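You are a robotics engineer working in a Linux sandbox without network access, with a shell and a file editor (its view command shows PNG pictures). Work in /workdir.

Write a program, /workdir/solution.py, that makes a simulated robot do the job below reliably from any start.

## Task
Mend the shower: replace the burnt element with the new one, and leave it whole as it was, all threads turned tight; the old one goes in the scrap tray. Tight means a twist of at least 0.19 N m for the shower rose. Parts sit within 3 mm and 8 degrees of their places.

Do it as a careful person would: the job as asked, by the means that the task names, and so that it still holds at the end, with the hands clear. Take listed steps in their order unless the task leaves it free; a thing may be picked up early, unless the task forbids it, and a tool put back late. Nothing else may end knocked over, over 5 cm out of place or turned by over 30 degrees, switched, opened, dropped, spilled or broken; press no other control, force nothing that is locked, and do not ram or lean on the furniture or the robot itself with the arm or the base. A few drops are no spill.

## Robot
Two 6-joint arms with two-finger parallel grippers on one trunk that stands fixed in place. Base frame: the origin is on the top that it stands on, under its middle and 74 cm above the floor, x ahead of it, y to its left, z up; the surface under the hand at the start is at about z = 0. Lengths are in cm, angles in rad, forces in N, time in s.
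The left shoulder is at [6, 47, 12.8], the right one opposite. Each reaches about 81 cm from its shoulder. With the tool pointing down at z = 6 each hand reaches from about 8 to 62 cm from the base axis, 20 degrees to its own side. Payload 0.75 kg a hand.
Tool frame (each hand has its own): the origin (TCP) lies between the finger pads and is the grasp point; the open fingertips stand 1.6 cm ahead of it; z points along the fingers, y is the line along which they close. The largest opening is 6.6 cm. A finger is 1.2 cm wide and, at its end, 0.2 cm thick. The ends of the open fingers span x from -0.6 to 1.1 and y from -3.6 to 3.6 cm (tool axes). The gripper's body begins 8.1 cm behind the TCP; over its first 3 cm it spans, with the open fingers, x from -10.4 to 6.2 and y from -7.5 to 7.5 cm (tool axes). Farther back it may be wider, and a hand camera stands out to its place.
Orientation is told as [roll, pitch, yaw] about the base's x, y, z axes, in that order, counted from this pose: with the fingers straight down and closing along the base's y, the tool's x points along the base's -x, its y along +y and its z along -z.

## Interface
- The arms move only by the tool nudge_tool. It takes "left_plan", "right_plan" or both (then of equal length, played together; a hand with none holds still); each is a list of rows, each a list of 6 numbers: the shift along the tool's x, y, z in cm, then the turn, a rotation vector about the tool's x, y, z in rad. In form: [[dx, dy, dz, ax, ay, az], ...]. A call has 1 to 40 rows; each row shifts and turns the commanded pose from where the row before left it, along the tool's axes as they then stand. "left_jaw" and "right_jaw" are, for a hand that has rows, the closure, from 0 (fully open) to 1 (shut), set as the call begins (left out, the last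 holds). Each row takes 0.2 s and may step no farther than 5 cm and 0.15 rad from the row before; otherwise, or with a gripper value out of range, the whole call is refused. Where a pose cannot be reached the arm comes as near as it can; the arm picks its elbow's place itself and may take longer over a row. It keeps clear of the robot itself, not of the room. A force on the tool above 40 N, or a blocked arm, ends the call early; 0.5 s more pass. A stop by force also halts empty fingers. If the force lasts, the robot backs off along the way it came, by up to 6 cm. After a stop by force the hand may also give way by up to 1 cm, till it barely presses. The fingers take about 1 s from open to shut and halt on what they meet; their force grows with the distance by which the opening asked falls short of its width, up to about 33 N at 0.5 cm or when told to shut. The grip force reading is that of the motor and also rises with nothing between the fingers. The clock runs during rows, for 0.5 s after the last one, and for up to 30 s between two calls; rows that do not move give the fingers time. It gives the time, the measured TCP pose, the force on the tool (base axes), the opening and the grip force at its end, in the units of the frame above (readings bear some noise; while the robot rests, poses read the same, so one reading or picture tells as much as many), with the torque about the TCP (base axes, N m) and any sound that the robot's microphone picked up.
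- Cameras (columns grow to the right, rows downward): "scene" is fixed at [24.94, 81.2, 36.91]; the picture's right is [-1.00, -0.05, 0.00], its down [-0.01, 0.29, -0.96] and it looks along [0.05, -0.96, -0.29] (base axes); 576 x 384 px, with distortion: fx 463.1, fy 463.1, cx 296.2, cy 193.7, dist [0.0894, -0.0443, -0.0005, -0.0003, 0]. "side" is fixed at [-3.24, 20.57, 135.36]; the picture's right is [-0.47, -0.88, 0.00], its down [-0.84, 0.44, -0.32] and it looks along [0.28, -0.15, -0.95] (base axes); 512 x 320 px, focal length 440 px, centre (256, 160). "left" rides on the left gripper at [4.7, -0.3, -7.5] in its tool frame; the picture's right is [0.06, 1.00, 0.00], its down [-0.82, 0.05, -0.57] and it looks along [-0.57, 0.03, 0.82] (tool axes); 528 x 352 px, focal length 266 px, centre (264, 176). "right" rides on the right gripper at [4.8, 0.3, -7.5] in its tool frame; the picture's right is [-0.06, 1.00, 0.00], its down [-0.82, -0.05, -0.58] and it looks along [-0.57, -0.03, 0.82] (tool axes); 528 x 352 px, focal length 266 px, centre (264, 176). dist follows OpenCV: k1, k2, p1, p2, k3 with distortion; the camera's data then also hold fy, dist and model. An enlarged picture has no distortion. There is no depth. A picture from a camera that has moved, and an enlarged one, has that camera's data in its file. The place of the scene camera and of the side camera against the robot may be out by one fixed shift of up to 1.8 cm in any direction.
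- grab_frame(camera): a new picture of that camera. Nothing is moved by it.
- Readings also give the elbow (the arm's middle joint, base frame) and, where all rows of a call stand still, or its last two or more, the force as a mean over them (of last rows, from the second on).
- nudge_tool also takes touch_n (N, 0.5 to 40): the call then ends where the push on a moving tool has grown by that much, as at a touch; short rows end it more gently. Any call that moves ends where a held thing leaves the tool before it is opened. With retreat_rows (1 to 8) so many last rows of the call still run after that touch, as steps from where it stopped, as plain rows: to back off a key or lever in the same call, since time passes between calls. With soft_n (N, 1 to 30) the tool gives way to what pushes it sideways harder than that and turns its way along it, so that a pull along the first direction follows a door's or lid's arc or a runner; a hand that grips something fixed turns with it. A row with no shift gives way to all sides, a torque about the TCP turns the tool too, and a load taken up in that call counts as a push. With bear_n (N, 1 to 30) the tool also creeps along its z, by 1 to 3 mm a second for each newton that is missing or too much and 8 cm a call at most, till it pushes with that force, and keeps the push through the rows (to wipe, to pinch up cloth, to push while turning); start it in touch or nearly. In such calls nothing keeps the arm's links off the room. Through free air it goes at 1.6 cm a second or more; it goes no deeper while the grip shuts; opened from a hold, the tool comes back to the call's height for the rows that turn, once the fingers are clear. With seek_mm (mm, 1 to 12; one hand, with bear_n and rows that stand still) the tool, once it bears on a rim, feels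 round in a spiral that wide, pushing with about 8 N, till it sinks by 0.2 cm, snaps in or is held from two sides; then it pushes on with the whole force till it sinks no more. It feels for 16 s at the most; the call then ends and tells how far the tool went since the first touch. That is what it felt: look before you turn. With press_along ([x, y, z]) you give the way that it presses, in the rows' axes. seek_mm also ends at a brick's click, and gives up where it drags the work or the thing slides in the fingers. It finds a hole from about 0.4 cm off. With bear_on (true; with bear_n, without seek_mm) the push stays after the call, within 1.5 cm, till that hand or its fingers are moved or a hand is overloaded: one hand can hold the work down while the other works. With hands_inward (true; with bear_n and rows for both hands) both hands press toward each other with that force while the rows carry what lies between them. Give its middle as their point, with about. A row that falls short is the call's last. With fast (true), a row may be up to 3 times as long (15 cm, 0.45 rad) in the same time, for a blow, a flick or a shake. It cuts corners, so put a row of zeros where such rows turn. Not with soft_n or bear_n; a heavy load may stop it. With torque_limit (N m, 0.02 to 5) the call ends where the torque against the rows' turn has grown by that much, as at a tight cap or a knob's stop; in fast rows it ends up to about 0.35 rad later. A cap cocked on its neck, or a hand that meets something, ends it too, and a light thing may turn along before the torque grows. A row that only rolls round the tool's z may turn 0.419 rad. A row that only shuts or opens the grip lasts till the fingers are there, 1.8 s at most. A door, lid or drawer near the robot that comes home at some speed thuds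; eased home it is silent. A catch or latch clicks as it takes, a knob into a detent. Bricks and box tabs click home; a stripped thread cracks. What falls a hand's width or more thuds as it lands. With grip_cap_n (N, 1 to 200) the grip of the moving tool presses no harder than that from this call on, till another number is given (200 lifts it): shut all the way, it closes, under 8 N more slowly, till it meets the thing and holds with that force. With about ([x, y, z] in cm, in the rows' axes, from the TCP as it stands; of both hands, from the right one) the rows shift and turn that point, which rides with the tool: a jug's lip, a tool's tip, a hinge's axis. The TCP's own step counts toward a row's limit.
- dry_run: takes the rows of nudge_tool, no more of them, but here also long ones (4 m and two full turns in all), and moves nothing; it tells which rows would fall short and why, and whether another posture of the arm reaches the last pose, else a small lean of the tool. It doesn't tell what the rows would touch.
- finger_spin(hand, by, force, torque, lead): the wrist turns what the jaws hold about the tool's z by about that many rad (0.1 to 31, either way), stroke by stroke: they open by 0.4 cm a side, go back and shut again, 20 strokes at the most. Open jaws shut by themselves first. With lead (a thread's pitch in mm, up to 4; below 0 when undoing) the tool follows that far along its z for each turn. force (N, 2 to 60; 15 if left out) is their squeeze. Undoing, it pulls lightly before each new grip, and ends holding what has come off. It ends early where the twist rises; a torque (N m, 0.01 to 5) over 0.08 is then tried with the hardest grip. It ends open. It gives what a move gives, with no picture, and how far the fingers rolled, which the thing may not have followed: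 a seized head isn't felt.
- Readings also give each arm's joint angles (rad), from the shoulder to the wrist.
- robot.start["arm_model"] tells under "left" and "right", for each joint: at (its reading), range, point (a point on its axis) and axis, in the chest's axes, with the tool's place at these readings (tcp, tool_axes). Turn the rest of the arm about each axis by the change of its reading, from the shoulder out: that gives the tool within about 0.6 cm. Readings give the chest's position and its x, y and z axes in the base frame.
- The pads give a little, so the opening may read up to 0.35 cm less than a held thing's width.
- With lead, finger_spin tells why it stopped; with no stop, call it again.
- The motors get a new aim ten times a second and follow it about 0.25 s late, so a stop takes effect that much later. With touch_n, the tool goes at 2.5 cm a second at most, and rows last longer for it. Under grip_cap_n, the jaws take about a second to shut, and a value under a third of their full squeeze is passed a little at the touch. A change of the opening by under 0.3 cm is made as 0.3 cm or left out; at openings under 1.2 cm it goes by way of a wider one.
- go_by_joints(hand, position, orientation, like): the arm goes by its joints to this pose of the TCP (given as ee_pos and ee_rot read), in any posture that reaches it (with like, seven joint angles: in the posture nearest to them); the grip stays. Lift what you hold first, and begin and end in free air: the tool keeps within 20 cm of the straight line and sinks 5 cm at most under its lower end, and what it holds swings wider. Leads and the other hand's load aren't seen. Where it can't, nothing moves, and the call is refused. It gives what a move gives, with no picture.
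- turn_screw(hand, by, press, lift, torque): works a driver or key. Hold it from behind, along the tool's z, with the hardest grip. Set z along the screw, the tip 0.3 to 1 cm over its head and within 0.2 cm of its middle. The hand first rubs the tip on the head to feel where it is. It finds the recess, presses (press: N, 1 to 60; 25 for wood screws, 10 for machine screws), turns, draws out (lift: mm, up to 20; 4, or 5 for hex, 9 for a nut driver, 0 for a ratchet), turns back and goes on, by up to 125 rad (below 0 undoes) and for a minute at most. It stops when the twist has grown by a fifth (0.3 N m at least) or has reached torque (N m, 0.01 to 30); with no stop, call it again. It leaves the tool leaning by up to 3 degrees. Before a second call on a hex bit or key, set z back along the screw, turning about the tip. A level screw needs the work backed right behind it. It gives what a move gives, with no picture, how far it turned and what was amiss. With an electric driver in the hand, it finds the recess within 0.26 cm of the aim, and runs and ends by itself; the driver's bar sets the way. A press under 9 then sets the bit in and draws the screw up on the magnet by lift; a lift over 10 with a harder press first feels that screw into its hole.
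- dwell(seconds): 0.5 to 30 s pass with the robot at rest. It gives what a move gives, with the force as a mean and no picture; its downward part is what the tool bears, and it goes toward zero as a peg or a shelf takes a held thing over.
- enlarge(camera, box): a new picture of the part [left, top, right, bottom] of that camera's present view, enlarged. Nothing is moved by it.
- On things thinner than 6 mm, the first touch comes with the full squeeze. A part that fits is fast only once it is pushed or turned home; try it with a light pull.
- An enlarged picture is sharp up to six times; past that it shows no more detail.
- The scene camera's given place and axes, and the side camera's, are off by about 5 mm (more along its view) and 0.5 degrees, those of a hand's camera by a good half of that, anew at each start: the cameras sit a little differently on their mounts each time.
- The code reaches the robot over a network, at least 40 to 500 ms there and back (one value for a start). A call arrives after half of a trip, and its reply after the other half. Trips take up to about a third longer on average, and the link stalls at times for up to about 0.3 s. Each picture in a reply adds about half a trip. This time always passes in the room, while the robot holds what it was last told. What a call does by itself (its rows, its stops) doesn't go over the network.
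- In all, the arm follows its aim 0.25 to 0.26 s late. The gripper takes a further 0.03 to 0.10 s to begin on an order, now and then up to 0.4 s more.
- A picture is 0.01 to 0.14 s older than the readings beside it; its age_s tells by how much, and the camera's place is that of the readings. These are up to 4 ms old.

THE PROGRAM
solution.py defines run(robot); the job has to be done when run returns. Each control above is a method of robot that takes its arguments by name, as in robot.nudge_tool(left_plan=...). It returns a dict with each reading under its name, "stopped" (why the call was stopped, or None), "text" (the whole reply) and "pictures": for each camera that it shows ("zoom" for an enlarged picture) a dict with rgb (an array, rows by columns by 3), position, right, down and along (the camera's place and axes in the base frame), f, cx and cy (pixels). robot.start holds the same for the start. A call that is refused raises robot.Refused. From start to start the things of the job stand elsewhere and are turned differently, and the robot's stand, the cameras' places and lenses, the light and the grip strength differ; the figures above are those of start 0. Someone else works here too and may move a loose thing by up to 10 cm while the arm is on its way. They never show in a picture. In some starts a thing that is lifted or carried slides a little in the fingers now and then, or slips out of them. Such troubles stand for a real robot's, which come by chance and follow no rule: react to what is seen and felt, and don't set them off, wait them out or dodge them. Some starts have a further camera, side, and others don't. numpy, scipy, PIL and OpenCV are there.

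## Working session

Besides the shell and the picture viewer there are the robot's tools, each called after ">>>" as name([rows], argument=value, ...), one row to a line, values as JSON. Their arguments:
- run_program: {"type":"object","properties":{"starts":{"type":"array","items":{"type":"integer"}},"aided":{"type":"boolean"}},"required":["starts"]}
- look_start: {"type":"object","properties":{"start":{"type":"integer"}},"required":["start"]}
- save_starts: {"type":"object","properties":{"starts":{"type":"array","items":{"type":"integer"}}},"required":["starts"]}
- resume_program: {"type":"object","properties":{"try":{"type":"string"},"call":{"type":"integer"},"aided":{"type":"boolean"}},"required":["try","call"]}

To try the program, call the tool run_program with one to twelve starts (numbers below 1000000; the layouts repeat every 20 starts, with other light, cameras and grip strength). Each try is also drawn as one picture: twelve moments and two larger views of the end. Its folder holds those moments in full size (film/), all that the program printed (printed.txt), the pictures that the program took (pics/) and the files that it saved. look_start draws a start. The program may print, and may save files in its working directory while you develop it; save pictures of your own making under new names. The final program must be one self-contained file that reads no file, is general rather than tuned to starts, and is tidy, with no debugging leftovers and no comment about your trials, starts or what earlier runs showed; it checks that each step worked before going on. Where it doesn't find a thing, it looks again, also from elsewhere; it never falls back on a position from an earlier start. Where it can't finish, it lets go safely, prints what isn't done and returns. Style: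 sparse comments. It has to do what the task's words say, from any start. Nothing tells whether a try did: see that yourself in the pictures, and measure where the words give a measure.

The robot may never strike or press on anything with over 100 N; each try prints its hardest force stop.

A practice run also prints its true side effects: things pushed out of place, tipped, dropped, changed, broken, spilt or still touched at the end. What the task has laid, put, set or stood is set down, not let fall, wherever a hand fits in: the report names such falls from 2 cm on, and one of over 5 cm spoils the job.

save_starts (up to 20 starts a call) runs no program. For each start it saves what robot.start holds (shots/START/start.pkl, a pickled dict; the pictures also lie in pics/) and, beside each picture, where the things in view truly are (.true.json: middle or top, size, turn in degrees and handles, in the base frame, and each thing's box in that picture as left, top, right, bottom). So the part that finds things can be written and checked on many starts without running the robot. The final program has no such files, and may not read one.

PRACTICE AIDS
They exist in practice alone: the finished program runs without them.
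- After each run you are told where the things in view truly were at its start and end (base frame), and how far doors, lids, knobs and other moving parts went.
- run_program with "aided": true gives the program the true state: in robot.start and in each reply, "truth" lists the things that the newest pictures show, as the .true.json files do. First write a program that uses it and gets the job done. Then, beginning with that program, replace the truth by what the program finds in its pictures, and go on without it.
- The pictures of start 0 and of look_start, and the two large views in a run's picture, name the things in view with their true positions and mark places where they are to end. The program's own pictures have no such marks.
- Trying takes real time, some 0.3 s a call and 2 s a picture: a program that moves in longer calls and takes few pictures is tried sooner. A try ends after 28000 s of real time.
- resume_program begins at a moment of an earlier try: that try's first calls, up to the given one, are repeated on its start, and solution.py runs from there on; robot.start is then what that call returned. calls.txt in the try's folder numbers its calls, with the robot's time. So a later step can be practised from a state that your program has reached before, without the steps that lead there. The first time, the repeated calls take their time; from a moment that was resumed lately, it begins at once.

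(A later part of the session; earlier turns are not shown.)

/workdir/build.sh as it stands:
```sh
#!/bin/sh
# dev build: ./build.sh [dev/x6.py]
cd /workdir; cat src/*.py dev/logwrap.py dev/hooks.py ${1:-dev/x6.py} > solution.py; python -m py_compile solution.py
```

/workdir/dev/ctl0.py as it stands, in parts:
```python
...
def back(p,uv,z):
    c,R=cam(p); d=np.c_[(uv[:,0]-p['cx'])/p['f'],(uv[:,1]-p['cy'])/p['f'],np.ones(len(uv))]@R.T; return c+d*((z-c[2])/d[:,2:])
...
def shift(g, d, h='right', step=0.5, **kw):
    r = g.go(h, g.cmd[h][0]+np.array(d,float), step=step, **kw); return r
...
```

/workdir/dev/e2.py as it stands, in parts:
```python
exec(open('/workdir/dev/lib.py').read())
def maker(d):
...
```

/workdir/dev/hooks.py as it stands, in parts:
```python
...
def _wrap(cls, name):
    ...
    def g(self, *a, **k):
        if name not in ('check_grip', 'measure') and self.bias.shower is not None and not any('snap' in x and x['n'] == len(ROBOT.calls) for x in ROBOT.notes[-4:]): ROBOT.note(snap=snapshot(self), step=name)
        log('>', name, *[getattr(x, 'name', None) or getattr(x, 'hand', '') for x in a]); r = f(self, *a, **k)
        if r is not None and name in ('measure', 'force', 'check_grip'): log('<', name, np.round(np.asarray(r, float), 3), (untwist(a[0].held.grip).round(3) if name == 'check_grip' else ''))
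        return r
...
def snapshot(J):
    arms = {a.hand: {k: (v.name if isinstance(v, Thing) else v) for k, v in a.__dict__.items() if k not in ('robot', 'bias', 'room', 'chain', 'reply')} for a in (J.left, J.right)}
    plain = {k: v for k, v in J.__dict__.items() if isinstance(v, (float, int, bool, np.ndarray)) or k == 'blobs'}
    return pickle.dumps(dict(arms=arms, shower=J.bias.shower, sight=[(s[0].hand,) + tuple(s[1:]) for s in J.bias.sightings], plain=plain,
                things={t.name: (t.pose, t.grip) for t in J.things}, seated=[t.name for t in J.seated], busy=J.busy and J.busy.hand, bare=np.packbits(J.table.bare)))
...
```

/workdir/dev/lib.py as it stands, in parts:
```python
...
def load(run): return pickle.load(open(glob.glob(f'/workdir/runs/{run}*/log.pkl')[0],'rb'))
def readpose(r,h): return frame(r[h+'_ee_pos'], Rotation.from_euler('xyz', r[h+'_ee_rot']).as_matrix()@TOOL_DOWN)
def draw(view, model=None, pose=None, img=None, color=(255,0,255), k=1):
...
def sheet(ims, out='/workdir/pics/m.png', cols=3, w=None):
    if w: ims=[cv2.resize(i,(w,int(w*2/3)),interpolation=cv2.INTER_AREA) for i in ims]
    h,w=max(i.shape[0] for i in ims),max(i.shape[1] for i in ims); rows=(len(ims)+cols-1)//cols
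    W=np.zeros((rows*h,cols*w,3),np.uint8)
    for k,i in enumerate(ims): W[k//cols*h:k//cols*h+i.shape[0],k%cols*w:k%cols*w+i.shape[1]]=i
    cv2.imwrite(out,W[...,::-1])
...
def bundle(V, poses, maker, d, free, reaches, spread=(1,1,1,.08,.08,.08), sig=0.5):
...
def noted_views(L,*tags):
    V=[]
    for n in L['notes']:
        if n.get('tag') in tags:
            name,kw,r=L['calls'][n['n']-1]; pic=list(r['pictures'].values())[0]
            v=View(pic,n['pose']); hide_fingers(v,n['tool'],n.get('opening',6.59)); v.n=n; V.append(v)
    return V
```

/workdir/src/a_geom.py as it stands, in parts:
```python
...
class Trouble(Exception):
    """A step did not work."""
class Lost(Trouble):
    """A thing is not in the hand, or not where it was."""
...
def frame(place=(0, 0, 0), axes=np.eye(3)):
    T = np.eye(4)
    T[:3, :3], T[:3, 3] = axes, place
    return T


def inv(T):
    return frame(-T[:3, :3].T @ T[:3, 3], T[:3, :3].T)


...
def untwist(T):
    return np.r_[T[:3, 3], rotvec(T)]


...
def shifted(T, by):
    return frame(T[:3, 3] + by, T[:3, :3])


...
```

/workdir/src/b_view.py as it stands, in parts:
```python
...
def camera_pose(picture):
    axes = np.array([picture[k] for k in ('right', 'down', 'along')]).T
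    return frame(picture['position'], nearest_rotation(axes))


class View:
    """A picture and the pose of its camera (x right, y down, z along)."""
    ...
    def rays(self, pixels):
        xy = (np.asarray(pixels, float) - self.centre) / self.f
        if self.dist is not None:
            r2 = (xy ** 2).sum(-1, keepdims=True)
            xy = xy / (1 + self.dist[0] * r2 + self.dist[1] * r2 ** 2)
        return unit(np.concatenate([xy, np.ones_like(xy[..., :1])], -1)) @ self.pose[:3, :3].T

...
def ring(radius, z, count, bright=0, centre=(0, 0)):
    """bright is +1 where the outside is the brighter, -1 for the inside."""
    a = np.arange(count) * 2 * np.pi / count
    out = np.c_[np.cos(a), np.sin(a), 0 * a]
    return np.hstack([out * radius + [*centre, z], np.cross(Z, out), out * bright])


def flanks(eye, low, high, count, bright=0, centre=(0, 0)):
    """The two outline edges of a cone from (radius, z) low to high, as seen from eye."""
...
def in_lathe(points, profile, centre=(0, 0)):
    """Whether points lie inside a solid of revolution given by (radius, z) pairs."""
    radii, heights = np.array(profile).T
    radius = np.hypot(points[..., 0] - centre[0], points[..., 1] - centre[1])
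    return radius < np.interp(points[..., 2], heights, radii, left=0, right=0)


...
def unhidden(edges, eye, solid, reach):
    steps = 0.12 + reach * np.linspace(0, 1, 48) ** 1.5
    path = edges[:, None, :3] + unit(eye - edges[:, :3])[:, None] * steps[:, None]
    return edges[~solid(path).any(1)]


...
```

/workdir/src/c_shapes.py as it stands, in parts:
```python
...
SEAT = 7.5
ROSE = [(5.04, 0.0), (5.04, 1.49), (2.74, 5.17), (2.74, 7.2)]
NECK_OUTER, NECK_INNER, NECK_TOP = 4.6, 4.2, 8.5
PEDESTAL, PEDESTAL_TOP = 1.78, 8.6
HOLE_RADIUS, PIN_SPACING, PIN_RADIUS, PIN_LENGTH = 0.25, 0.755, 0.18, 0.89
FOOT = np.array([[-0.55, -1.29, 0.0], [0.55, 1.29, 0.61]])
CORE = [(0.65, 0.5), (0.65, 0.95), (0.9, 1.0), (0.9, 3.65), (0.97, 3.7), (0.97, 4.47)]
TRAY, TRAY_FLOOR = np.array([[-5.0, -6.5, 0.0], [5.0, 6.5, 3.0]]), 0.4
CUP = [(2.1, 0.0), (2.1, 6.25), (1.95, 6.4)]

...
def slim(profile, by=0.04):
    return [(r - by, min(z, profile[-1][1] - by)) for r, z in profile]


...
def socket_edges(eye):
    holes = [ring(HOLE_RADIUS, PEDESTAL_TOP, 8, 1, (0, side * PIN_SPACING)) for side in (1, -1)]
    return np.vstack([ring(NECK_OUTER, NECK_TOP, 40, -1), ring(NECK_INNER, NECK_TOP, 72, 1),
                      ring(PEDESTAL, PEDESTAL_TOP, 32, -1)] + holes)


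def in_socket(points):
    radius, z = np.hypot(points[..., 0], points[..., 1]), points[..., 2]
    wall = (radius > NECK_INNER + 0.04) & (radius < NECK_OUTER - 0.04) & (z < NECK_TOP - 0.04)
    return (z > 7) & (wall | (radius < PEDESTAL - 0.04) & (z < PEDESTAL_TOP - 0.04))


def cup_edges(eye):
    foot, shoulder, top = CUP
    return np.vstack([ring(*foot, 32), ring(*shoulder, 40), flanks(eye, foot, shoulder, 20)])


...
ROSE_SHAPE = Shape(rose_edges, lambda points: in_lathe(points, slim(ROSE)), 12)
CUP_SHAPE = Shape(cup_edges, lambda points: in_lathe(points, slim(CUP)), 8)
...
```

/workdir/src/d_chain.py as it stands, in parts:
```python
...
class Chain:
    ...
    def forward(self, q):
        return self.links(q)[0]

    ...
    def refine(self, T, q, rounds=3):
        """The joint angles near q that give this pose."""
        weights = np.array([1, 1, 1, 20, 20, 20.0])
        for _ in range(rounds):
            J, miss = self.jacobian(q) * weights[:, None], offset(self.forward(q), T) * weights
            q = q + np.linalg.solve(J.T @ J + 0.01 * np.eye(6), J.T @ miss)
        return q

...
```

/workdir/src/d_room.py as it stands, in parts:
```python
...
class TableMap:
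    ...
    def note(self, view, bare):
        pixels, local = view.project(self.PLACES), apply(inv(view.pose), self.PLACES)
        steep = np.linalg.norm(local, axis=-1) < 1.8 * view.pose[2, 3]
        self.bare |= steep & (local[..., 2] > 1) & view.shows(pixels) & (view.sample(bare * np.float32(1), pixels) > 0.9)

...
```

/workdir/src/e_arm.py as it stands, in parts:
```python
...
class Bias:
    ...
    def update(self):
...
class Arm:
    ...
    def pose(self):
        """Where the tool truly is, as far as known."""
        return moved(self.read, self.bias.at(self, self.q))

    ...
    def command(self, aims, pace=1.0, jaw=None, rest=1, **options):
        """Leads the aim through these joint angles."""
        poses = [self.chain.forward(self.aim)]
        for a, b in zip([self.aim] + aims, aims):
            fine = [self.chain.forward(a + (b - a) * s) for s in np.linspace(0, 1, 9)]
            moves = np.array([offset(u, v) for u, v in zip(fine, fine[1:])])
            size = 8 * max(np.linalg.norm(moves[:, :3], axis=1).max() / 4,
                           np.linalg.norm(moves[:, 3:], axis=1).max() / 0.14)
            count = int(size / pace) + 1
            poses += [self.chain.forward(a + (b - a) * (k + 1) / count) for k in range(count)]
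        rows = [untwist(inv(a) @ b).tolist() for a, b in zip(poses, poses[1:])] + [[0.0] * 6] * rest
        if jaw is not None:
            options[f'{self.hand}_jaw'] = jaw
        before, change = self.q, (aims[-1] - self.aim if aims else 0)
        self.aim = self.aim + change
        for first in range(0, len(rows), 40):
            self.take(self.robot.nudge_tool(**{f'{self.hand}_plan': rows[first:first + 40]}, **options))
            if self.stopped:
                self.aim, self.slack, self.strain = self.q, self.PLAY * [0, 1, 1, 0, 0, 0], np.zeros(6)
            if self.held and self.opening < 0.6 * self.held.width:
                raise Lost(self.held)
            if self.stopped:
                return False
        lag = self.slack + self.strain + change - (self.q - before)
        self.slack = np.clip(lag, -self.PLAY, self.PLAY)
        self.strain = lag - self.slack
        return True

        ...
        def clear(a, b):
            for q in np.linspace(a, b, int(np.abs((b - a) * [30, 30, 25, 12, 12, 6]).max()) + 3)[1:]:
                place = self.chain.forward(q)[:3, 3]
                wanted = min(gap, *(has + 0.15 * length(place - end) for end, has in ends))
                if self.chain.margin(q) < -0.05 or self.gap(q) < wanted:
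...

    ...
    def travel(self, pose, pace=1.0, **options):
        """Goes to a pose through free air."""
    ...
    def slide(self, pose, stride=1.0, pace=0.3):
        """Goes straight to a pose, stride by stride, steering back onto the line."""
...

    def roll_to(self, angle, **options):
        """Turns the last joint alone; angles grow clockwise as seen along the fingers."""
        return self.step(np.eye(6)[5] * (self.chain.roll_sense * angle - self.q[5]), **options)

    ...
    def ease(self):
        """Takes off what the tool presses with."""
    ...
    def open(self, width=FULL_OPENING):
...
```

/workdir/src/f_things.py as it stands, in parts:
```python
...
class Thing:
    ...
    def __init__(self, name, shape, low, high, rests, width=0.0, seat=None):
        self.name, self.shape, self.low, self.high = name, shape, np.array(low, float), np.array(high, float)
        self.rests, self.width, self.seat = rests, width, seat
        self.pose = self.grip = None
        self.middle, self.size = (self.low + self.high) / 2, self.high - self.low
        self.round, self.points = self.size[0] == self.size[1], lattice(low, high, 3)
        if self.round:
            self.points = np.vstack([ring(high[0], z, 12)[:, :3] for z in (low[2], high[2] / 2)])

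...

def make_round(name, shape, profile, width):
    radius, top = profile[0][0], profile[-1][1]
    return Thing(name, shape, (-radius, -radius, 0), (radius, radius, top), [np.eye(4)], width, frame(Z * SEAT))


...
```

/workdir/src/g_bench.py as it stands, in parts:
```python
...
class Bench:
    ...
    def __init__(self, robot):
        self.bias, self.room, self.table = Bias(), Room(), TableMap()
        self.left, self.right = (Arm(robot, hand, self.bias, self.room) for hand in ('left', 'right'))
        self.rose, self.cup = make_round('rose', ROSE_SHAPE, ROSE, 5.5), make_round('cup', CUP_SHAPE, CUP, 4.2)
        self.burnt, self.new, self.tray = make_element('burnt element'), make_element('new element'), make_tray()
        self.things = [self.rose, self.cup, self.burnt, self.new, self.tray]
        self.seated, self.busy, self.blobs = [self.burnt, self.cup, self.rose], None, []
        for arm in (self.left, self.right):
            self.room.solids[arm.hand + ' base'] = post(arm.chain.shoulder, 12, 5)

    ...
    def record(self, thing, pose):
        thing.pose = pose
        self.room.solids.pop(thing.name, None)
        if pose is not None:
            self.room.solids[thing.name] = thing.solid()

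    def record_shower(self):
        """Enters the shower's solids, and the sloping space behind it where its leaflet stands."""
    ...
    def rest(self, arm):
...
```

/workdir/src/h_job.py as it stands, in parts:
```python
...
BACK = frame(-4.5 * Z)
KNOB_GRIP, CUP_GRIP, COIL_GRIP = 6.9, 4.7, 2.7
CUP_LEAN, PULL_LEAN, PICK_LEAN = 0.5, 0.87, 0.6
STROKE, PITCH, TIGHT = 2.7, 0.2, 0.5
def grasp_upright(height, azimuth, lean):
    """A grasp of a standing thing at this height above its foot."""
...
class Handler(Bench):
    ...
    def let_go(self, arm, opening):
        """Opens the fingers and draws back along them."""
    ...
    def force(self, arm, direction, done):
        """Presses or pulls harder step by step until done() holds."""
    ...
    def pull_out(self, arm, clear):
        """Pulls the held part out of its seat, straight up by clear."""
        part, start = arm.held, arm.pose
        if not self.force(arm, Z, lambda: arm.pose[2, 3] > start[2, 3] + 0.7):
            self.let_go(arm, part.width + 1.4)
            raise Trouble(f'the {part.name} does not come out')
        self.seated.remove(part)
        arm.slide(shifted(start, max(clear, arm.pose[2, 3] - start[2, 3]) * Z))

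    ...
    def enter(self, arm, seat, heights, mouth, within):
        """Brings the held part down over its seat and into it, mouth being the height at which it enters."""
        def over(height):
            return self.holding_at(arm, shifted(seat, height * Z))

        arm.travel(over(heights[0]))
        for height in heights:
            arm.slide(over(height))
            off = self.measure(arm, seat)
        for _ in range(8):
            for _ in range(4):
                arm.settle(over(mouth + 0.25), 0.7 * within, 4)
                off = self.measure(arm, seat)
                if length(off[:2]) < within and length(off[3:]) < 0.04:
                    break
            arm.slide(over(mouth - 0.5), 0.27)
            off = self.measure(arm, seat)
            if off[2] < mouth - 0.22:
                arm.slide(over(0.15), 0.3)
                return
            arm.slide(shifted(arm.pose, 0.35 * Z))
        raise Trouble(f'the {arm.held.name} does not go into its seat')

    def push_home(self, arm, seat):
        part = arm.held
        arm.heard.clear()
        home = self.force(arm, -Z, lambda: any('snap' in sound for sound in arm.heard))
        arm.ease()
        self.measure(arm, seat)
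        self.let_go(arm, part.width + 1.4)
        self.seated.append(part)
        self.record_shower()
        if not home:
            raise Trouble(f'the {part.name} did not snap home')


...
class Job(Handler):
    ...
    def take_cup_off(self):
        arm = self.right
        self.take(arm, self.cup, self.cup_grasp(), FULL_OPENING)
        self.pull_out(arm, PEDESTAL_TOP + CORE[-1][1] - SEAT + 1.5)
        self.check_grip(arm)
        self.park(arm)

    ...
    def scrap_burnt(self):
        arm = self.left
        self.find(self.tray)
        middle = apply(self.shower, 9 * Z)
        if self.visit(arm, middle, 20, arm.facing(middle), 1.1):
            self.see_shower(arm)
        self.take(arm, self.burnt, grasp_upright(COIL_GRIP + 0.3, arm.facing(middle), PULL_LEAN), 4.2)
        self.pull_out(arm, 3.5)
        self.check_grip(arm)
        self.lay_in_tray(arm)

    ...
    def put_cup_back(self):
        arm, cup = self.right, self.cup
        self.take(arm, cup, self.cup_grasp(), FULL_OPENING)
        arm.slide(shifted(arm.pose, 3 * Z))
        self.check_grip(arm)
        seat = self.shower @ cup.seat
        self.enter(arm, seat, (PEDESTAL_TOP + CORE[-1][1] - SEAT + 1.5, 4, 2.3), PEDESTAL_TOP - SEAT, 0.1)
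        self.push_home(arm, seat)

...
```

```bash
cd /workdir; cat > dev/e3.py <<'E'
exec(open('/workdir/dev/e2.py').read().split("if __name__")[0])
L=load('026'); V=[v for v in noted_views(L,'see_shower','explore') if v.n['n']>174 and v.n.get('fits')]; P=[v.n['fits'][-1][2] for v in V]
d.update(hz=8.7,noz=8.6,nz=8.6,pz=8.55,pr=1.73)
d,P=bundle(V,P,maker,d,list(d),(8,6,4,3,2,2,2),spread=(1,1,1,.02,.02,.02),sig=.2)
for p in P: print(untwist(p))
sheet([draw(v,maker(d),p) for v,p in zip(V,P)][1::2])
E
python dev/e3.py
```

```text
{'hr': 0.242, 'hz': 8.78, 'ps': 0.747, 'no': 4.589, 'noz': 8.686, 'ni': 4.211, 'nz': 8.674, 'pr': 1.777, 'pz': 8.669, 'fz': 7.61} med 0.23240643246694398
[36.388 -9.514  0.053 -0.006  0.     0.003]
[36.329 -9.577  0.007 -0.004  0.003  0.006]
[36.246 -9.505 -0.12  -0.006 -0.002  0.001]
[36.367 -9.56  -0.104 -0.002 -0.005  0.004]
[36.43  -9.579 -0.076  0.001  0.006  0.011]
[36.342 -9.558 -0.104 -0.001  0.002  0.009]
[36.356 -9.557 -0.146 -0.007  0.002  0.006]
[36.35  -9.57  -0.138 -0.004  0.001  0.008]
[36.371 -9.528 -0.057 -0.002  0.001  0.007]
[36.318 -9.596 -0.125 -0.003  0.002  0.012]
[36.311 -9.485 -0.068 -0.001 -0.002 -0.004]
[36.384 -9.586 -0.127 -0.002 -0.004  0.002]
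[36.392 -9.574 -0.065 -0.005  0.007  0.008]
[36.266 -9.584 -0.136 -0.004  0.004  0.005]
[36.38  -9.533 -0.123 -0.002 -0.     0.006]
[36.345 -9.582 -0.127 -0.005  0.     0.006]
[36.33  -9.54  -0.223 -0.001 -0.002  0.001]
[36.381 -9.545 -0.15  -0.    -0.005  0.008]
[36.44  -9.592 -0.18  -0.002  0.001  0.008]
[36.358 -9.574 -0.154 -0.003  0.002  0.006]
[36.358 -9.493 -0.035 -0.004  0.003  0.006]
[36.312 -9.58  -0.113 -0.003  0.     0.002]
```

View /workdir/pics/m.png

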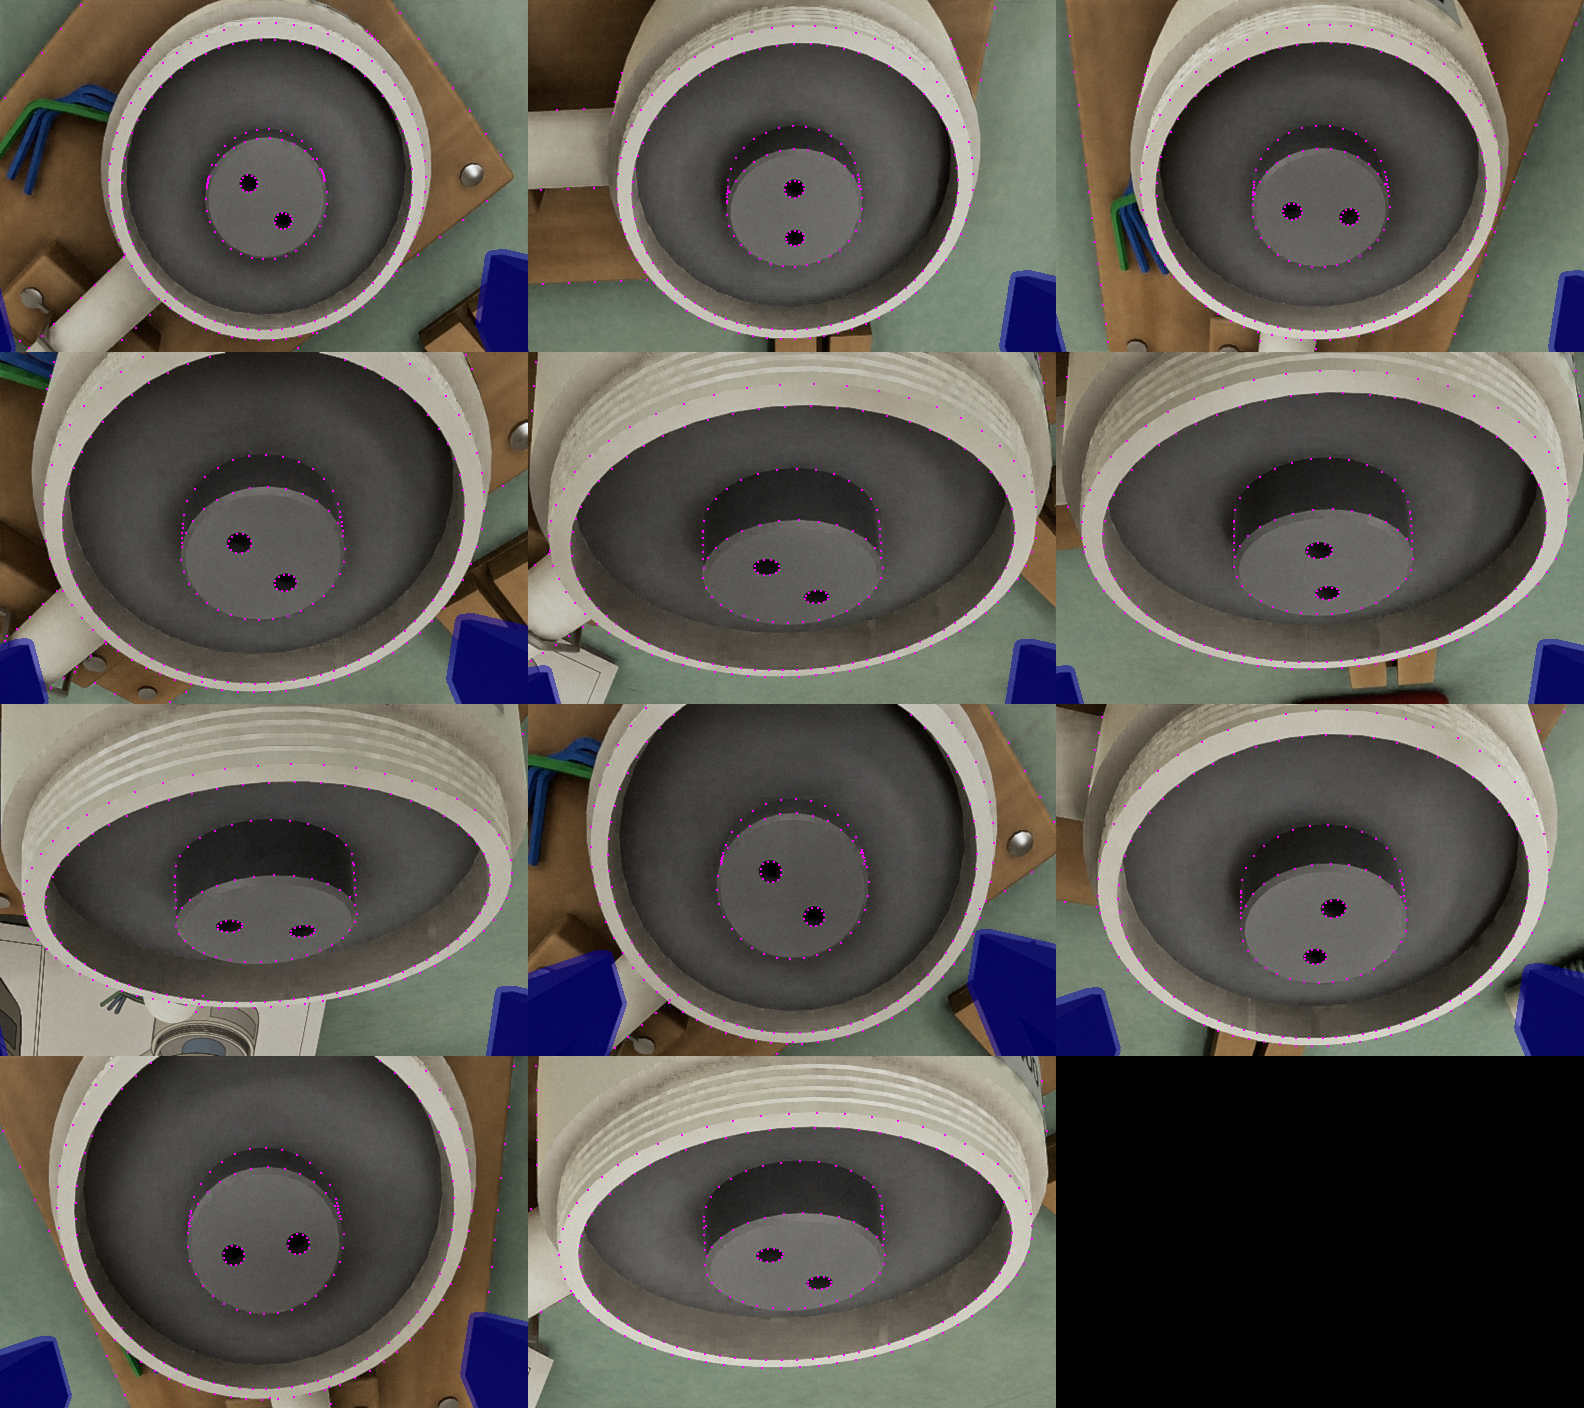

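```bash
cd /workdir; cat > dev/e4.py <<'E'
exec(open('/workdir/dev/lib.py').read())
L=load('026'); V=[v for v in noted_views(L,'spot') if v.n['n']>174 and v.n.get('fits')]
L=load('025'); V+=[v for v in noted_views(L,'spot','check_grip') if 266<v.n['n']<320 and v.n.get('fits')][::2]
P=[v.n['fits'][-1][2] for v in V]
def maker(d):
    def edges(eye): return np.vstack([ring(d['r0'],0,48),ring(d['r1'],d['z1'],48),ring(d['r2'],d['z2'],48),flanks(eye,(d['r0'],0),(d['r1'],d['z1']),20)])
    ins=lambda p: in_lathe(p,slim([(d['r0'],0),(d['r1'],d['z1']),(d['r2'],d['z2'])]))
    return lambda eye,vis=True: unhidden(edges(eye),eye,ins,8) if vis else edges(eye)
d=dict(r0=2.1,r1=2.1,z1=6.25,r2=1.95,z2=6.4)
d,P=bundle(V,P,maker,d,['r1','z1','r2','z2'],(8,6,4,3,2,2,2),spread=(1,1,1,.03,.03,.02),sig=.2)
for p in P: print(untwist(p))
for v in V: v.hidden[:]=0
sheet([draw(v,maker(d),p) for v,p in zip(V,P)][:9])
E
python dev/e4.py
```

```text
{'r1': 2.102, 'z1': 6.301, 'r2': 1.954, 'z2': 6.464} med 0.2189333163486707
[ 29.621 -42.422  -0.19   -0.002  -0.001  -0.006]
[ 29.61  -42.278  -0.099  -0.001  -0.005  -0.074]
[ 29.691 -42.622  -0.109  -0.004   0.001  -0.19 ]
[ 29.558 -42.616  -0.165  -0.003   0.007  -0.058]
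[ 29.453 -42.169   0.063  -0.003   0.     -0.003]
[36.37  -9.603 14.541 -0.02   0.011  0.009]
[36.482 -9.518  9.608 -0.002 -0.006  0.006]
[36.452 -9.515  8.131 -0.002 -0.002  0.002]
```

View /workdir/pics/m.png

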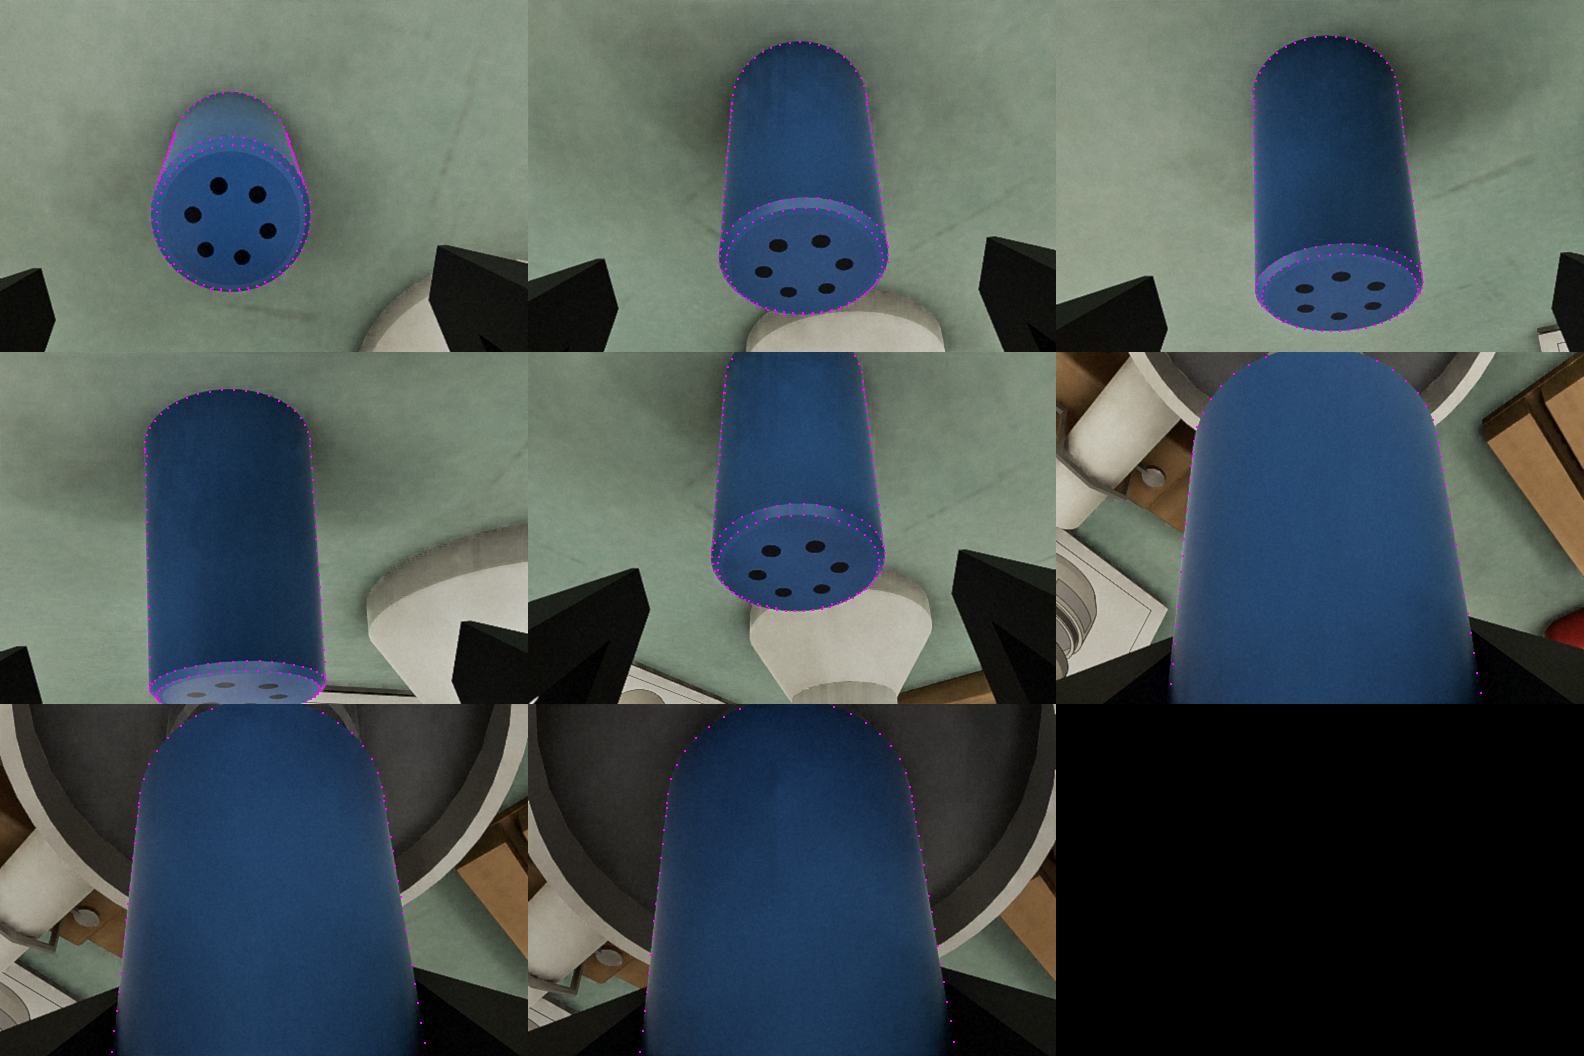

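```bash
cd /workdir; python - <<'E'
exec(open('/workdir/dev/lib.py').read())
for s in range(20):
    st=pickle.load(open(f'shots/{s}/start.pkl','rb')); o=[]
    for h in ('right','left'):
        p=st['pictures'][h]; M=inv(readpose(st,h))@camera_pose(p); v=View(p,M)
        r=v.rays(np.array([264.,0])); t=(3.5-M[2,3])/r[2]
        o.append(f"{M[:3,3].round(2)} f {p['f']:.0f} top x@3.5 {M[0,3]+t*r[0]:.2f}")
    print(s,*o)
E
```

```text
0 [ 4.75  0.25 -7.55] f 266 top x@3.5 4.43 [ 4.7  -0.29 -7.56] f 266 top x@3.5 4.38
1 [ 4.7   0.25 -7.57] f 266 top x@3.5 4.39 [ 4.69 -0.23 -7.55] f 266 top x@3.5 4.37
2 [ 4.76  0.21 -7.56] f 266 top x@3.5 4.43 [ 4.7  -0.29 -7.6 ] f 266 top x@3.5 4.36
3 [ 4.81  0.19 -7.57] f 266 top x@3.5 4.49 [ 4.74 -0.32 -7.57] f 266 top x@3.5 4.43
4 [ 4.73  0.37 -7.55] f 266 top x@3.5 4.40 [ 4.81 -0.26 -7.55] f 266 top x@3.5 4.47
5 [ 4.74  0.21 -7.55] f 266 top x@3.5 4.42 [ 4.68 -0.25 -7.57] f 266 top x@3.5 4.36
6 [ 4.67  0.3  -7.57] f 266 top x@3.5 4.35 [ 4.75 -0.19 -7.59] f 266 top x@3.5 4.42
7 [ 4.74  0.21 -7.55] f 266 top x@3.5 4.40 [ 4.71 -0.3  -7.55] f 266 top x@3.5 4.37
8 [ 4.77  0.36 -7.57] f 266 top x@3.5 4.45 [ 4.8  -0.28 -7.54] f 266 top x@3.5 4.49
9 [ 4.7   0.31 -7.56] f 266 top x@3.5 4.39 [ 4.76 -0.24 -7.58] f 266 top x@3.5 4.45
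10 [ 4.74  0.22 -7.53] f 266 top x@3.5 4.43 [ 4.76 -0.27 -7.51] f 266 top x@3.5 4.46
11 [ 4.68  0.28 -7.56] f 266 top x@3.5 4.36 [ 4.73 -0.25 -7.57] f 266 top x@3.5 4.43
12 [ 4.79  0.31 -7.54] f 266 top x@3.5 4.48 [ 4.78 -0.29 -7.56] f 266 top x@3.5 4.47
13 [ 4.82  0.28 -7.55] f 266 top x@3.5 4.50 [ 4.74 -0.35 -7.57] f 266 top x@3.5 4.43
14 [ 4.71  0.36 -7.55] f 266 top x@3.5 4.40 [ 4.8  -0.24 -7.6 ] f 266 top x@3.5 4.49
15 [ 4.78  0.39 -7.55] f 266 top x@3.5 4.45 [ 4.82 -0.29 -7.6 ] f 266 top x@3.5 4.50
16 [ 4.85  0.25 -7.52] f 266 top x@3.5 4.54 [ 4.74 -0.34 -7.53] f 266 top x@3.5 4.44
17 [ 4.82  0.26 -7.56] f 266 top x@3.5 4.51 [ 4.78 -0.34 -7.56] f 266 top x@3.5 4.47
18 [ 4.81  0.38 -7.54] f 266 top x@3.5 4.49 [ 4.82 -0.28 -7.56] f 266 top x@3.5 4.51
19 [ 4.83  0.25 -7.53] f 266 top x@3.5 4.53 [ 4.76 -0.35 -7.58] f 266 top x@3.5 4.45
```

```bash
cd /workdir; python - <<'E'
import re
def sub(p,a,b,n=1):
    s=open(p).read(); assert a in s,(p,a); open(p,'w').write(s.replace(a,b) if n==0 else s.replace(a,b,n))
c='src/c_shapes.py'
sub(c,"""NECK_OUTER, NECK_INNER, NECK_TOP = 4.6, 4.2, 8.5
PEDESTAL, PEDESTAL_TOP = 1.78, 8.6
HOLE_RADIUS, PIN_SPACING, PIN_RADIUS, PIN_LENGTH = 0.25, 0.755, 0.18, 0.89""","""NECK_OUTER, NECK_INNER, NECK_TOP, FLOOR = 4.59, 4.21, 8.68, 7.6
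PEDESTAL, PEDESTAL_TOP = 1.78, 8.78
HOLE_RADIUS, PIN_SPACING, PIN_RADIUS, PIN_LENGTH = 0.24, 0.75, 0.18, 0.89""")
sub(c,"CUP = [(2.1, 0.0), (2.1, 6.25), (1.95, 6.4)]","CUP = [(2.1, 0.0), (2.1, 6.29), (1.95, 6.45)]")
sub(c,"""    holes = [ring(HOLE_RADIUS, PEDESTAL_TOP, 8, 1, (0, side * PIN_SPACING)) for side in (1, -1)]
    return np.vstack([ring(NECK_OUTER, NECK_TOP, 40, -1), ring(NECK_INNER, NECK_TOP, 72, 1),
                      ring(PEDESTAL, PEDESTAL_TOP, 32, -1)] + holes)""","""    holes = [ring(HOLE_RADIUS, PEDESTAL_TOP, 12, 1, (0, side * PIN_SPACING)) for side in (1, -1)]
    return np.vstack([ring(NECK_OUTER, NECK_TOP, 48, -1), ring(NECK_INNER, NECK_TOP, 72, 1),
                      ring(PEDESTAL, NECK_TOP, 24, -1), ring(PEDESTAL, FLOOR, 16, 1)] + holes)""")
sub(c,"(radius < PEDESTAL - 0.04) & (z < PEDESTAL_TOP - 0.04))","(radius < PEDESTAL - 0.04) & (z < NECK_TOP - 0.04))")
sub(c,"ring(*foot, 32), ring(*shoulder, 40), flanks(eye, foot, shoulder, 20)","ring(*foot, 48), ring(*shoulder, 40), flanks(eye, foot, shoulder, 20)")
f='src/f_things.py'
sub(f,"""def make_round(name, shape, profile, width):""","""def make_round(name, shape, profile, width, seat):""")
sub(f,"[np.eye(4)], width, frame(Z * SEAT))","[np.eye(4)], width, frame(Z * seat))")
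sub(f,"for z in (low[2], high[2] / 2)])","for z in (low[2], high[2] * (0.5 if high[0] > 3 else 1))])")
g='src/g_bench.py'
sub(g,"self.rose, self.cup = make_round('rose', ROSE_SHAPE, ROSE, 5.5), make_round('cup', CUP_SHAPE, CUP, 4.2)","self.rose = make_round('rose', ROSE_SHAPE, ROSE, 5.5, SEAT)\n        self.cup = make_round('cup', CUP_SHAPE, CUP, 4.2, FLOOR)")
e='src/e_arm.py'
sub(e,"""    def roll_to(self""","""    def shift(self, by, pace=0.1):
        \"\"\"Moves the aim straight on by this much, whatever holds the tool back.\"\"\"
        return self.step(self.chain.refine(shifted(self.chain.forward(self.aim), by), self.aim) - self.aim, pace=pace)

    def roll_to(self""")
sub(e,"""            if self.held and self.opening < 0.6 * self.held.width:
                raise Lost(self.held)""","""            if self.held and self.opening < 0.6 * self.held.width:
                thing, self.held = self.held, None
                raise Lost(thing)""")
h='src/h_job.py'
sub(h,"KNOB_GRIP, CUP_GRIP, COIL_GRIP = 6.9, 4.7, 2.7\nCUP_LEAN, PULL_LEAN, PICK_LEAN = 0.5, 0.87, 0.6","KNOB_GRIP, CUP_GRIP, COIL_GRIP = 6.9, 4.6, 2.5\nCUP_LEAN, PULL_LEAN, PICK_LEAN = 0.35, 0.87, 0.6")
sub(h,"""        if not self.force(arm, Z, lambda: arm.pose[2, 3] > start[2, 3] + 0.7):
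            self.let_go(arm, part.width + 1.4)
            raise Trouble(f'the {part.name} does not come out')
        self.seated.remove(part)
        arm.slide(shifted(start, max(clear, arm.pose[2, 3] - start[2, 3]) * Z))""","""
        def risen():
            return arm.pose[2, 3] - start[2, 3]

        for _ in range(8):
            if risen() > 0.7 or not arm.shift(0.35 * Z):
                break
        if risen() < 0.7:
            arm.ease()
            if not self.force(arm, Z, lambda: risen() > 0.7):
                self.let_go(arm, part.width + 1.4)
                raise Trouble(f'the {part.name} does not come out')
        self.seated.remove(part)
        arm.slide(shifted(start, (risen() + 0.3) * Z))
        arm.slide(shifted(start, max(clear, risen()) * Z))""")
sub(h,"self.pull_out(arm, PEDESTAL_TOP + CORE[-1][1] - SEAT + 1.5)","self.pull_out(arm, PEDESTAL_TOP + CORE[-1][1] - FLOOR + 1.5)")
sub(h,"(PEDESTAL_TOP + CORE[-1][1] - SEAT + 1.5, 4, 2.3), PEDESTAL_TOP - SEAT, 0.1)","(PEDESTAL_TOP + CORE[-1][1] - FLOOR + 1.5, 4, 2.3), PEDESTAL_TOP - FLOOR, 0.1)")
sub(h,"        arm.heard.clear()\n        home =","        home =")
sub(h,"        arm.travel(over(heights[0]))\n","        arm.travel(over(heights[0]))\n        arm.heard.clear()\n")
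sub(h,"grasp_upright(COIL_GRIP + 0.3,","grasp_upright(COIL_GRIP + 0.5,")
sub(g,"""        if pose is not None:
            arm.travel(pose)
        return pose is not None
""","""        if pose is not None:
            arm.travel(pose)
        return pose is not None
""")
E
cat > dev/x6.py <<'E'
def explore(robot):
    J=Job(robot)
    try:
        for step in (J.survey,J.take_rose_off,J.take_cup_off,J.scrap_burnt,J.fit_new,J.put_cup_back,J.put_rose_back): step()
        J.rest(J.right)
    except Trouble as t:
        print('TROUBLE in', step.__name__, len(robot.calls), t); robot.note(snap=snapshot(J), step='trouble'); robot.dwell(seconds=1)
E
./build.sh
```

```text
(no output)
```

>>> run_program(starts=[1,2,3,5,6,7,8,10], aided=true)

```text
start 1: the program ran to its end; ended at 743 s after 433 calls; force stops 0; side effects: none; picture: runs/027_start1/film.png
truly, at the start (base frame, cm): new element middle [33.7, 2.2, 1.0], turned -113.0 degrees; shower rose middle [26.5, -10.0, 11.1], turned -90.0 degrees; shower scrap top [26.5, 23.0, 0.4], turned -90.0 degrees; slotted block middle [25.0, 7.0, 0.8], turned -90.0 degrees; scrap tray middle [26.5, 23.0, 1.5], turned -90.0 degrees; shower leaflet middle [53.6, -1.3, 13.3], turned -81.0 degrees
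truly, at the end (base frame, cm): new element middle [26.5, -10.0, 10.5], turned 91.0 degrees; shower rose middle [26.5, -10.0, 11.1], turned -39.0 degrees; shower scrap top [26.5, 23.0, 0.4], turned -90.0 degrees; scrap tray middle [26.5, 23.0, 1.5], turned -90.0 degrees; slotted block middle [25.0, 7.0, 0.8], turned -90.0 degrees
turned 3.238339886773021 [-0.21  0.21  0.78]
real 635 s

start 2: the program ran to its end; ended at 722 s after 421 calls; force stops 0; side effects: none; picture: runs/027_start2/film.png
truly, at the start (base frame, cm): new element middle [21.1, -10.2, 1.0], turned 51.0 degrees; shower rose middle [36.5, -15.0, 11.1], turned -90.0 degrees; shower scrap top [36.5, 18.0, 0.4], turned -90.0 degrees; shower leaflet middle [65.7, -21.7, 13.3], turned -88.0 degrees; slotted block middle [35.0, 2.0, 0.8], turned -90.0 degrees; scrap tray middle [36.5, 18.0, 1.5], turned -90.0 degrees
truly, at the end (base frame, cm): new element middle [36.5, -15.0, 10.5], turned 89.0 degrees; heating cup middle [36.5, -15.0, 10.7], turned -91.0 degrees; shower rose middle [36.5, -15.0, 11.1], turned 89.0 degrees; burnt element middle [37.3, 18.4, 1.4], turned -137.0 degrees; shower scrap top [36.5, 18.0, 0.4], turned -90.0 degrees; scrap tray middle [36.5, 18.0, 1.5], turned -90.0 degrees; slotted block middle [35.0, 2.0, 0.8], turned -90.0 degrees
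turned 2.972734214057311 [ 0.02 -0.15  0.53]
real 603 s

start 3: the program ran to its end; ended at 385 s after 212 calls; force stops 2, the hardest at 40 N; side effects: shower element is still touched; picture: runs/027_start3/film.png
truly, at the start (base frame, cm): new element middle [19.6, 2.2, 1.0], turned -38.0 degrees; shower rose middle [36.5, -5.0, 11.1], turned -90.0 degrees; shower scrap top [36.5, 28.0, 0.4], turned -90.0 degrees; slotted block middle [35.0, 12.0, 0.8], turned -90.0 degrees; scrap tray middle [36.5, 28.0, 1.5], turned -90.0 degrees; shower leaflet middle [64.4, 1.3, 13.3], turned -99.0 degrees
truly, at the end (base frame, cm): new element middle [19.7, 2.5, 5.5], turned -38.0 degrees; heating cup middle [22.6, -18.7, 3.2], turned -91.0 degrees; shower rose middle [35.9, -25.0, 3.6], turned -89.0 degrees; burnt element middle [36.8, 28.7, 1.4], turned -124.0 degrees; shower scrap top [36.5, 28.0, 0.4], turned -90.0 degrees; slotted block middle [35.0, 12.0, 0.8], turned -90.0 degrees; scrap tray middle [36.5, 28.0, 1.5], turned -90.0 degrees; shower leaflet middle [64.4, 1.3, 13.3], turned -99.0 degrees
TROUBLE in g 211 no clear way for the right arm
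real 296 s

start 5: the program ran to its end; ended at 328 s after 188 calls; force stops 0; side effects: none; picture: runs/027_start5/film.png
truly, at the start (base frame, cm): new element middle [37.8, 3.8, 1.0], turned 161.0 degrees; shower rose middle [26.5, -15.0, 11.1], turned -90.0 degrees; shower scrap top [26.5, 18.0, 0.4], turned -90.0 degrees; slotted block middle [25.0, 2.0, 0.8], turned -90.0 degrees; scrap tray middle [26.5, 18.0, 1.5], turned -90.0 degrees; shower leaflet middle [55.6, -11.2, 13.3], turned -86.0 degrees
truly, at the end (base frame, cm): new element middle [37.8, 3.8, 1.0], turned 161.0 degrees; heating cup middle [16.1, -28.8, 3.2], turned -90.0 degrees; shower rose middle [27.3, -34.7, 3.6], turned -85.0 degrees; burnt element middle [26.2, 18.1, 1.6], turned 124.0 degrees; shower scrap top [26.5, 18.0, 0.4], turned -90.0 degrees; slotted block middle [25.0, 2.0, 0.8], turned -90.0 degrees; scrap tray middle [26.5, 18.0, 1.5], turned -90.0 degrees; shower leaflet middle [55.6, -11.2, 13.3], turned -86.0 degrees
TROUBLE in g 187 no place to lay the new element
real 260 s

start 6: the program ran to its end; ended at 713 s after 456 calls; force stops 0; side effects: none; picture: runs/027_start6/film.png
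truly, at the start (base frame, cm): new element middle [20.6, -7.5, 1.0], turned 35.0 degrees; shower rose middle [36.5, -15.0, 11.1], turned -90.0 degrees; shower scrap top [36.5, 18.0, 0.4], turned -90.0 degrees; slotted block middle [35.0, 2.0, 0.8], turned -90.0 degrees; scrap tray middle [36.5, 18.0, 1.5], turned -90.0 degrees; shower leaflet middle [61.2, -24.0, 13.3], turned -103.0 degrees
truly, at the end (base frame, cm): new element middle [36.5, -15.0, 10.5], turned 90.0 degrees; heating cup middle [36.5, -15.0, 10.7], turned -90.0 degrees; shower rose middle [36.5, -15.0, 11.1], turned 19.0 degrees; burnt element middle [37.1, 18.6, 1.4], turned -134.0 degrees; shower scrap top [36.5, 18.0, 0.4], turned -90.0 degrees; scrap tray middle [36.5, 18.0, 1.5], turned -90.0 degrees; shower leaflet middle [61.2, -24.0, 13.3], turned -103.0 degrees; slotted block middle [35.0, 2.0, 0.8], turned -90.0 degrees
turned 3.210740084819421 [-0.36  0.44  0.61]
real 618 s

start 7: the program ran to its end; ended at 613 s after 408 calls; force stops 0; side effects: none; picture: runs/027_start7/film.png
truly, at the start (base frame, cm): new element middle [42.3, 4.9, 1.0], turned -92.0 degrees; shower rose middle [36.5, -15.0, 11.1], turned -90.0 degrees; shower scrap top [36.5, 18.0, 0.4], turned -90.0 degrees; slotted block middle [35.0, 2.0, 0.8], turned -90.0 degrees; scrap tray middle [36.5, 18.0, 1.5], turned -90.0 degrees; shower leaflet middle [62.0, -11.8, 13.3], turned -95.0 degrees
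truly, at the end (base frame, cm): new element middle [36.5, -15.0, 10.5], turned 89.0 degrees; shower rose middle [36.5, -15.0, 11.1], turned 26.0 degrees; burnt element middle [37.1, 18.3, 1.4], turned -141.0 degrees; shower scrap top [36.5, 18.0, 0.4], turned -90.0 degrees; scrap tray middle [36.5, 18.0, 1.5], turned -90.0 degrees; slotted block middle [35.0, 2.0, 0.8], turned -90.0 degrees
turned 3.026827391219239 [0.27 0.19 0.59]
real 512 s

start 8: the program ran to its end; ended at 554 s after 334 calls; force stops 0; side effects: none; picture: runs/027_start8/film.png
truly, at the start (base frame, cm): new element middle [45.8, 1.1, 1.0], turned 77.0 degrees; shower rose middle [36.5, -15.0, 11.1], turned -90.0 degrees; shower scrap top [36.5, 18.0, 0.4], turned -90.0 degrees; slotted block middle [35.0, 2.0, 0.8], turned -90.0 degrees; scrap tray middle [36.5, 18.0, 1.5], turned -90.0 degrees; shower leaflet middle [63.3, -21.2, 13.3], turned -95.0 degrees
truly, at the end (base frame, cm): new element middle [36.5, -15.0, 10.5], turned 89.0 degrees; heating cup middle [36.5, -15.0, 10.7], turned -90.0 degrees; shower rose middle [40.3, -32.1, 3.6], turned -89.0 degrees; burnt element middle [36.7, 18.6, 1.4], turned -140.0 degrees; shower scrap top [36.5, 18.0, 0.4], turned -90.0 degrees; shower leaflet middle [63.3, -21.2, 13.3], turned -95.0 degrees; scrap tray middle [36.5, 18.0, 1.5], turned -90.0 degrees; slotted block middle [35.0, 2.0, 0.8], turned -90.0 degrees
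TROUBLE in g 333 lost the rose
real 429 s

start 10: the program ran to its end; ended at 697 s after 420 calls; force stops 0; side effects: none; picture: runs/027_start10/film.png
truly, at the start (base frame, cm): new element middle [16.1, -8.9, 1.0], turned 127.0 degrees; shower rose middle [31.5, -10.0, 11.1], turned -90.0 degrees; shower scrap top [31.5, 23.0, 0.4], turned -90.0 degrees; slotted block middle [30.0, 7.0, 0.8], turned -90.0 degrees; scrap tray middle [31.5, 23.0, 1.5], turned -90.0 degrees; shower leaflet middle [56.6, -14.6, 13.3], turned -98.0 degrees
truly, at the end (base frame, cm): new element middle [31.5, -10.0, 10.5], turned 92.0 degrees; heating cup middle [31.5, -10.0, 10.7], turned -92.0 degrees; shower rose middle [31.5, -10.0, 11.1], turned 82.0 degrees; burnt element middle [31.3, 22.6, 1.6], turned 136.0 degrees; shower scrap top [31.5, 23.0, 0.4], turned -90.0 degrees; scrap tray middle [31.5, 23.0, 1.5], turned -90.0 degrees; slotted block middle [30.0, 7.0, 0.8], turned -90.0 degrees; shower leaflet middle [56.6, -14.6, 13.3], turned -98.0 degrees
turned 2.985689443893014 [ 0.31 -0.15  0.75]
real 587 s
```

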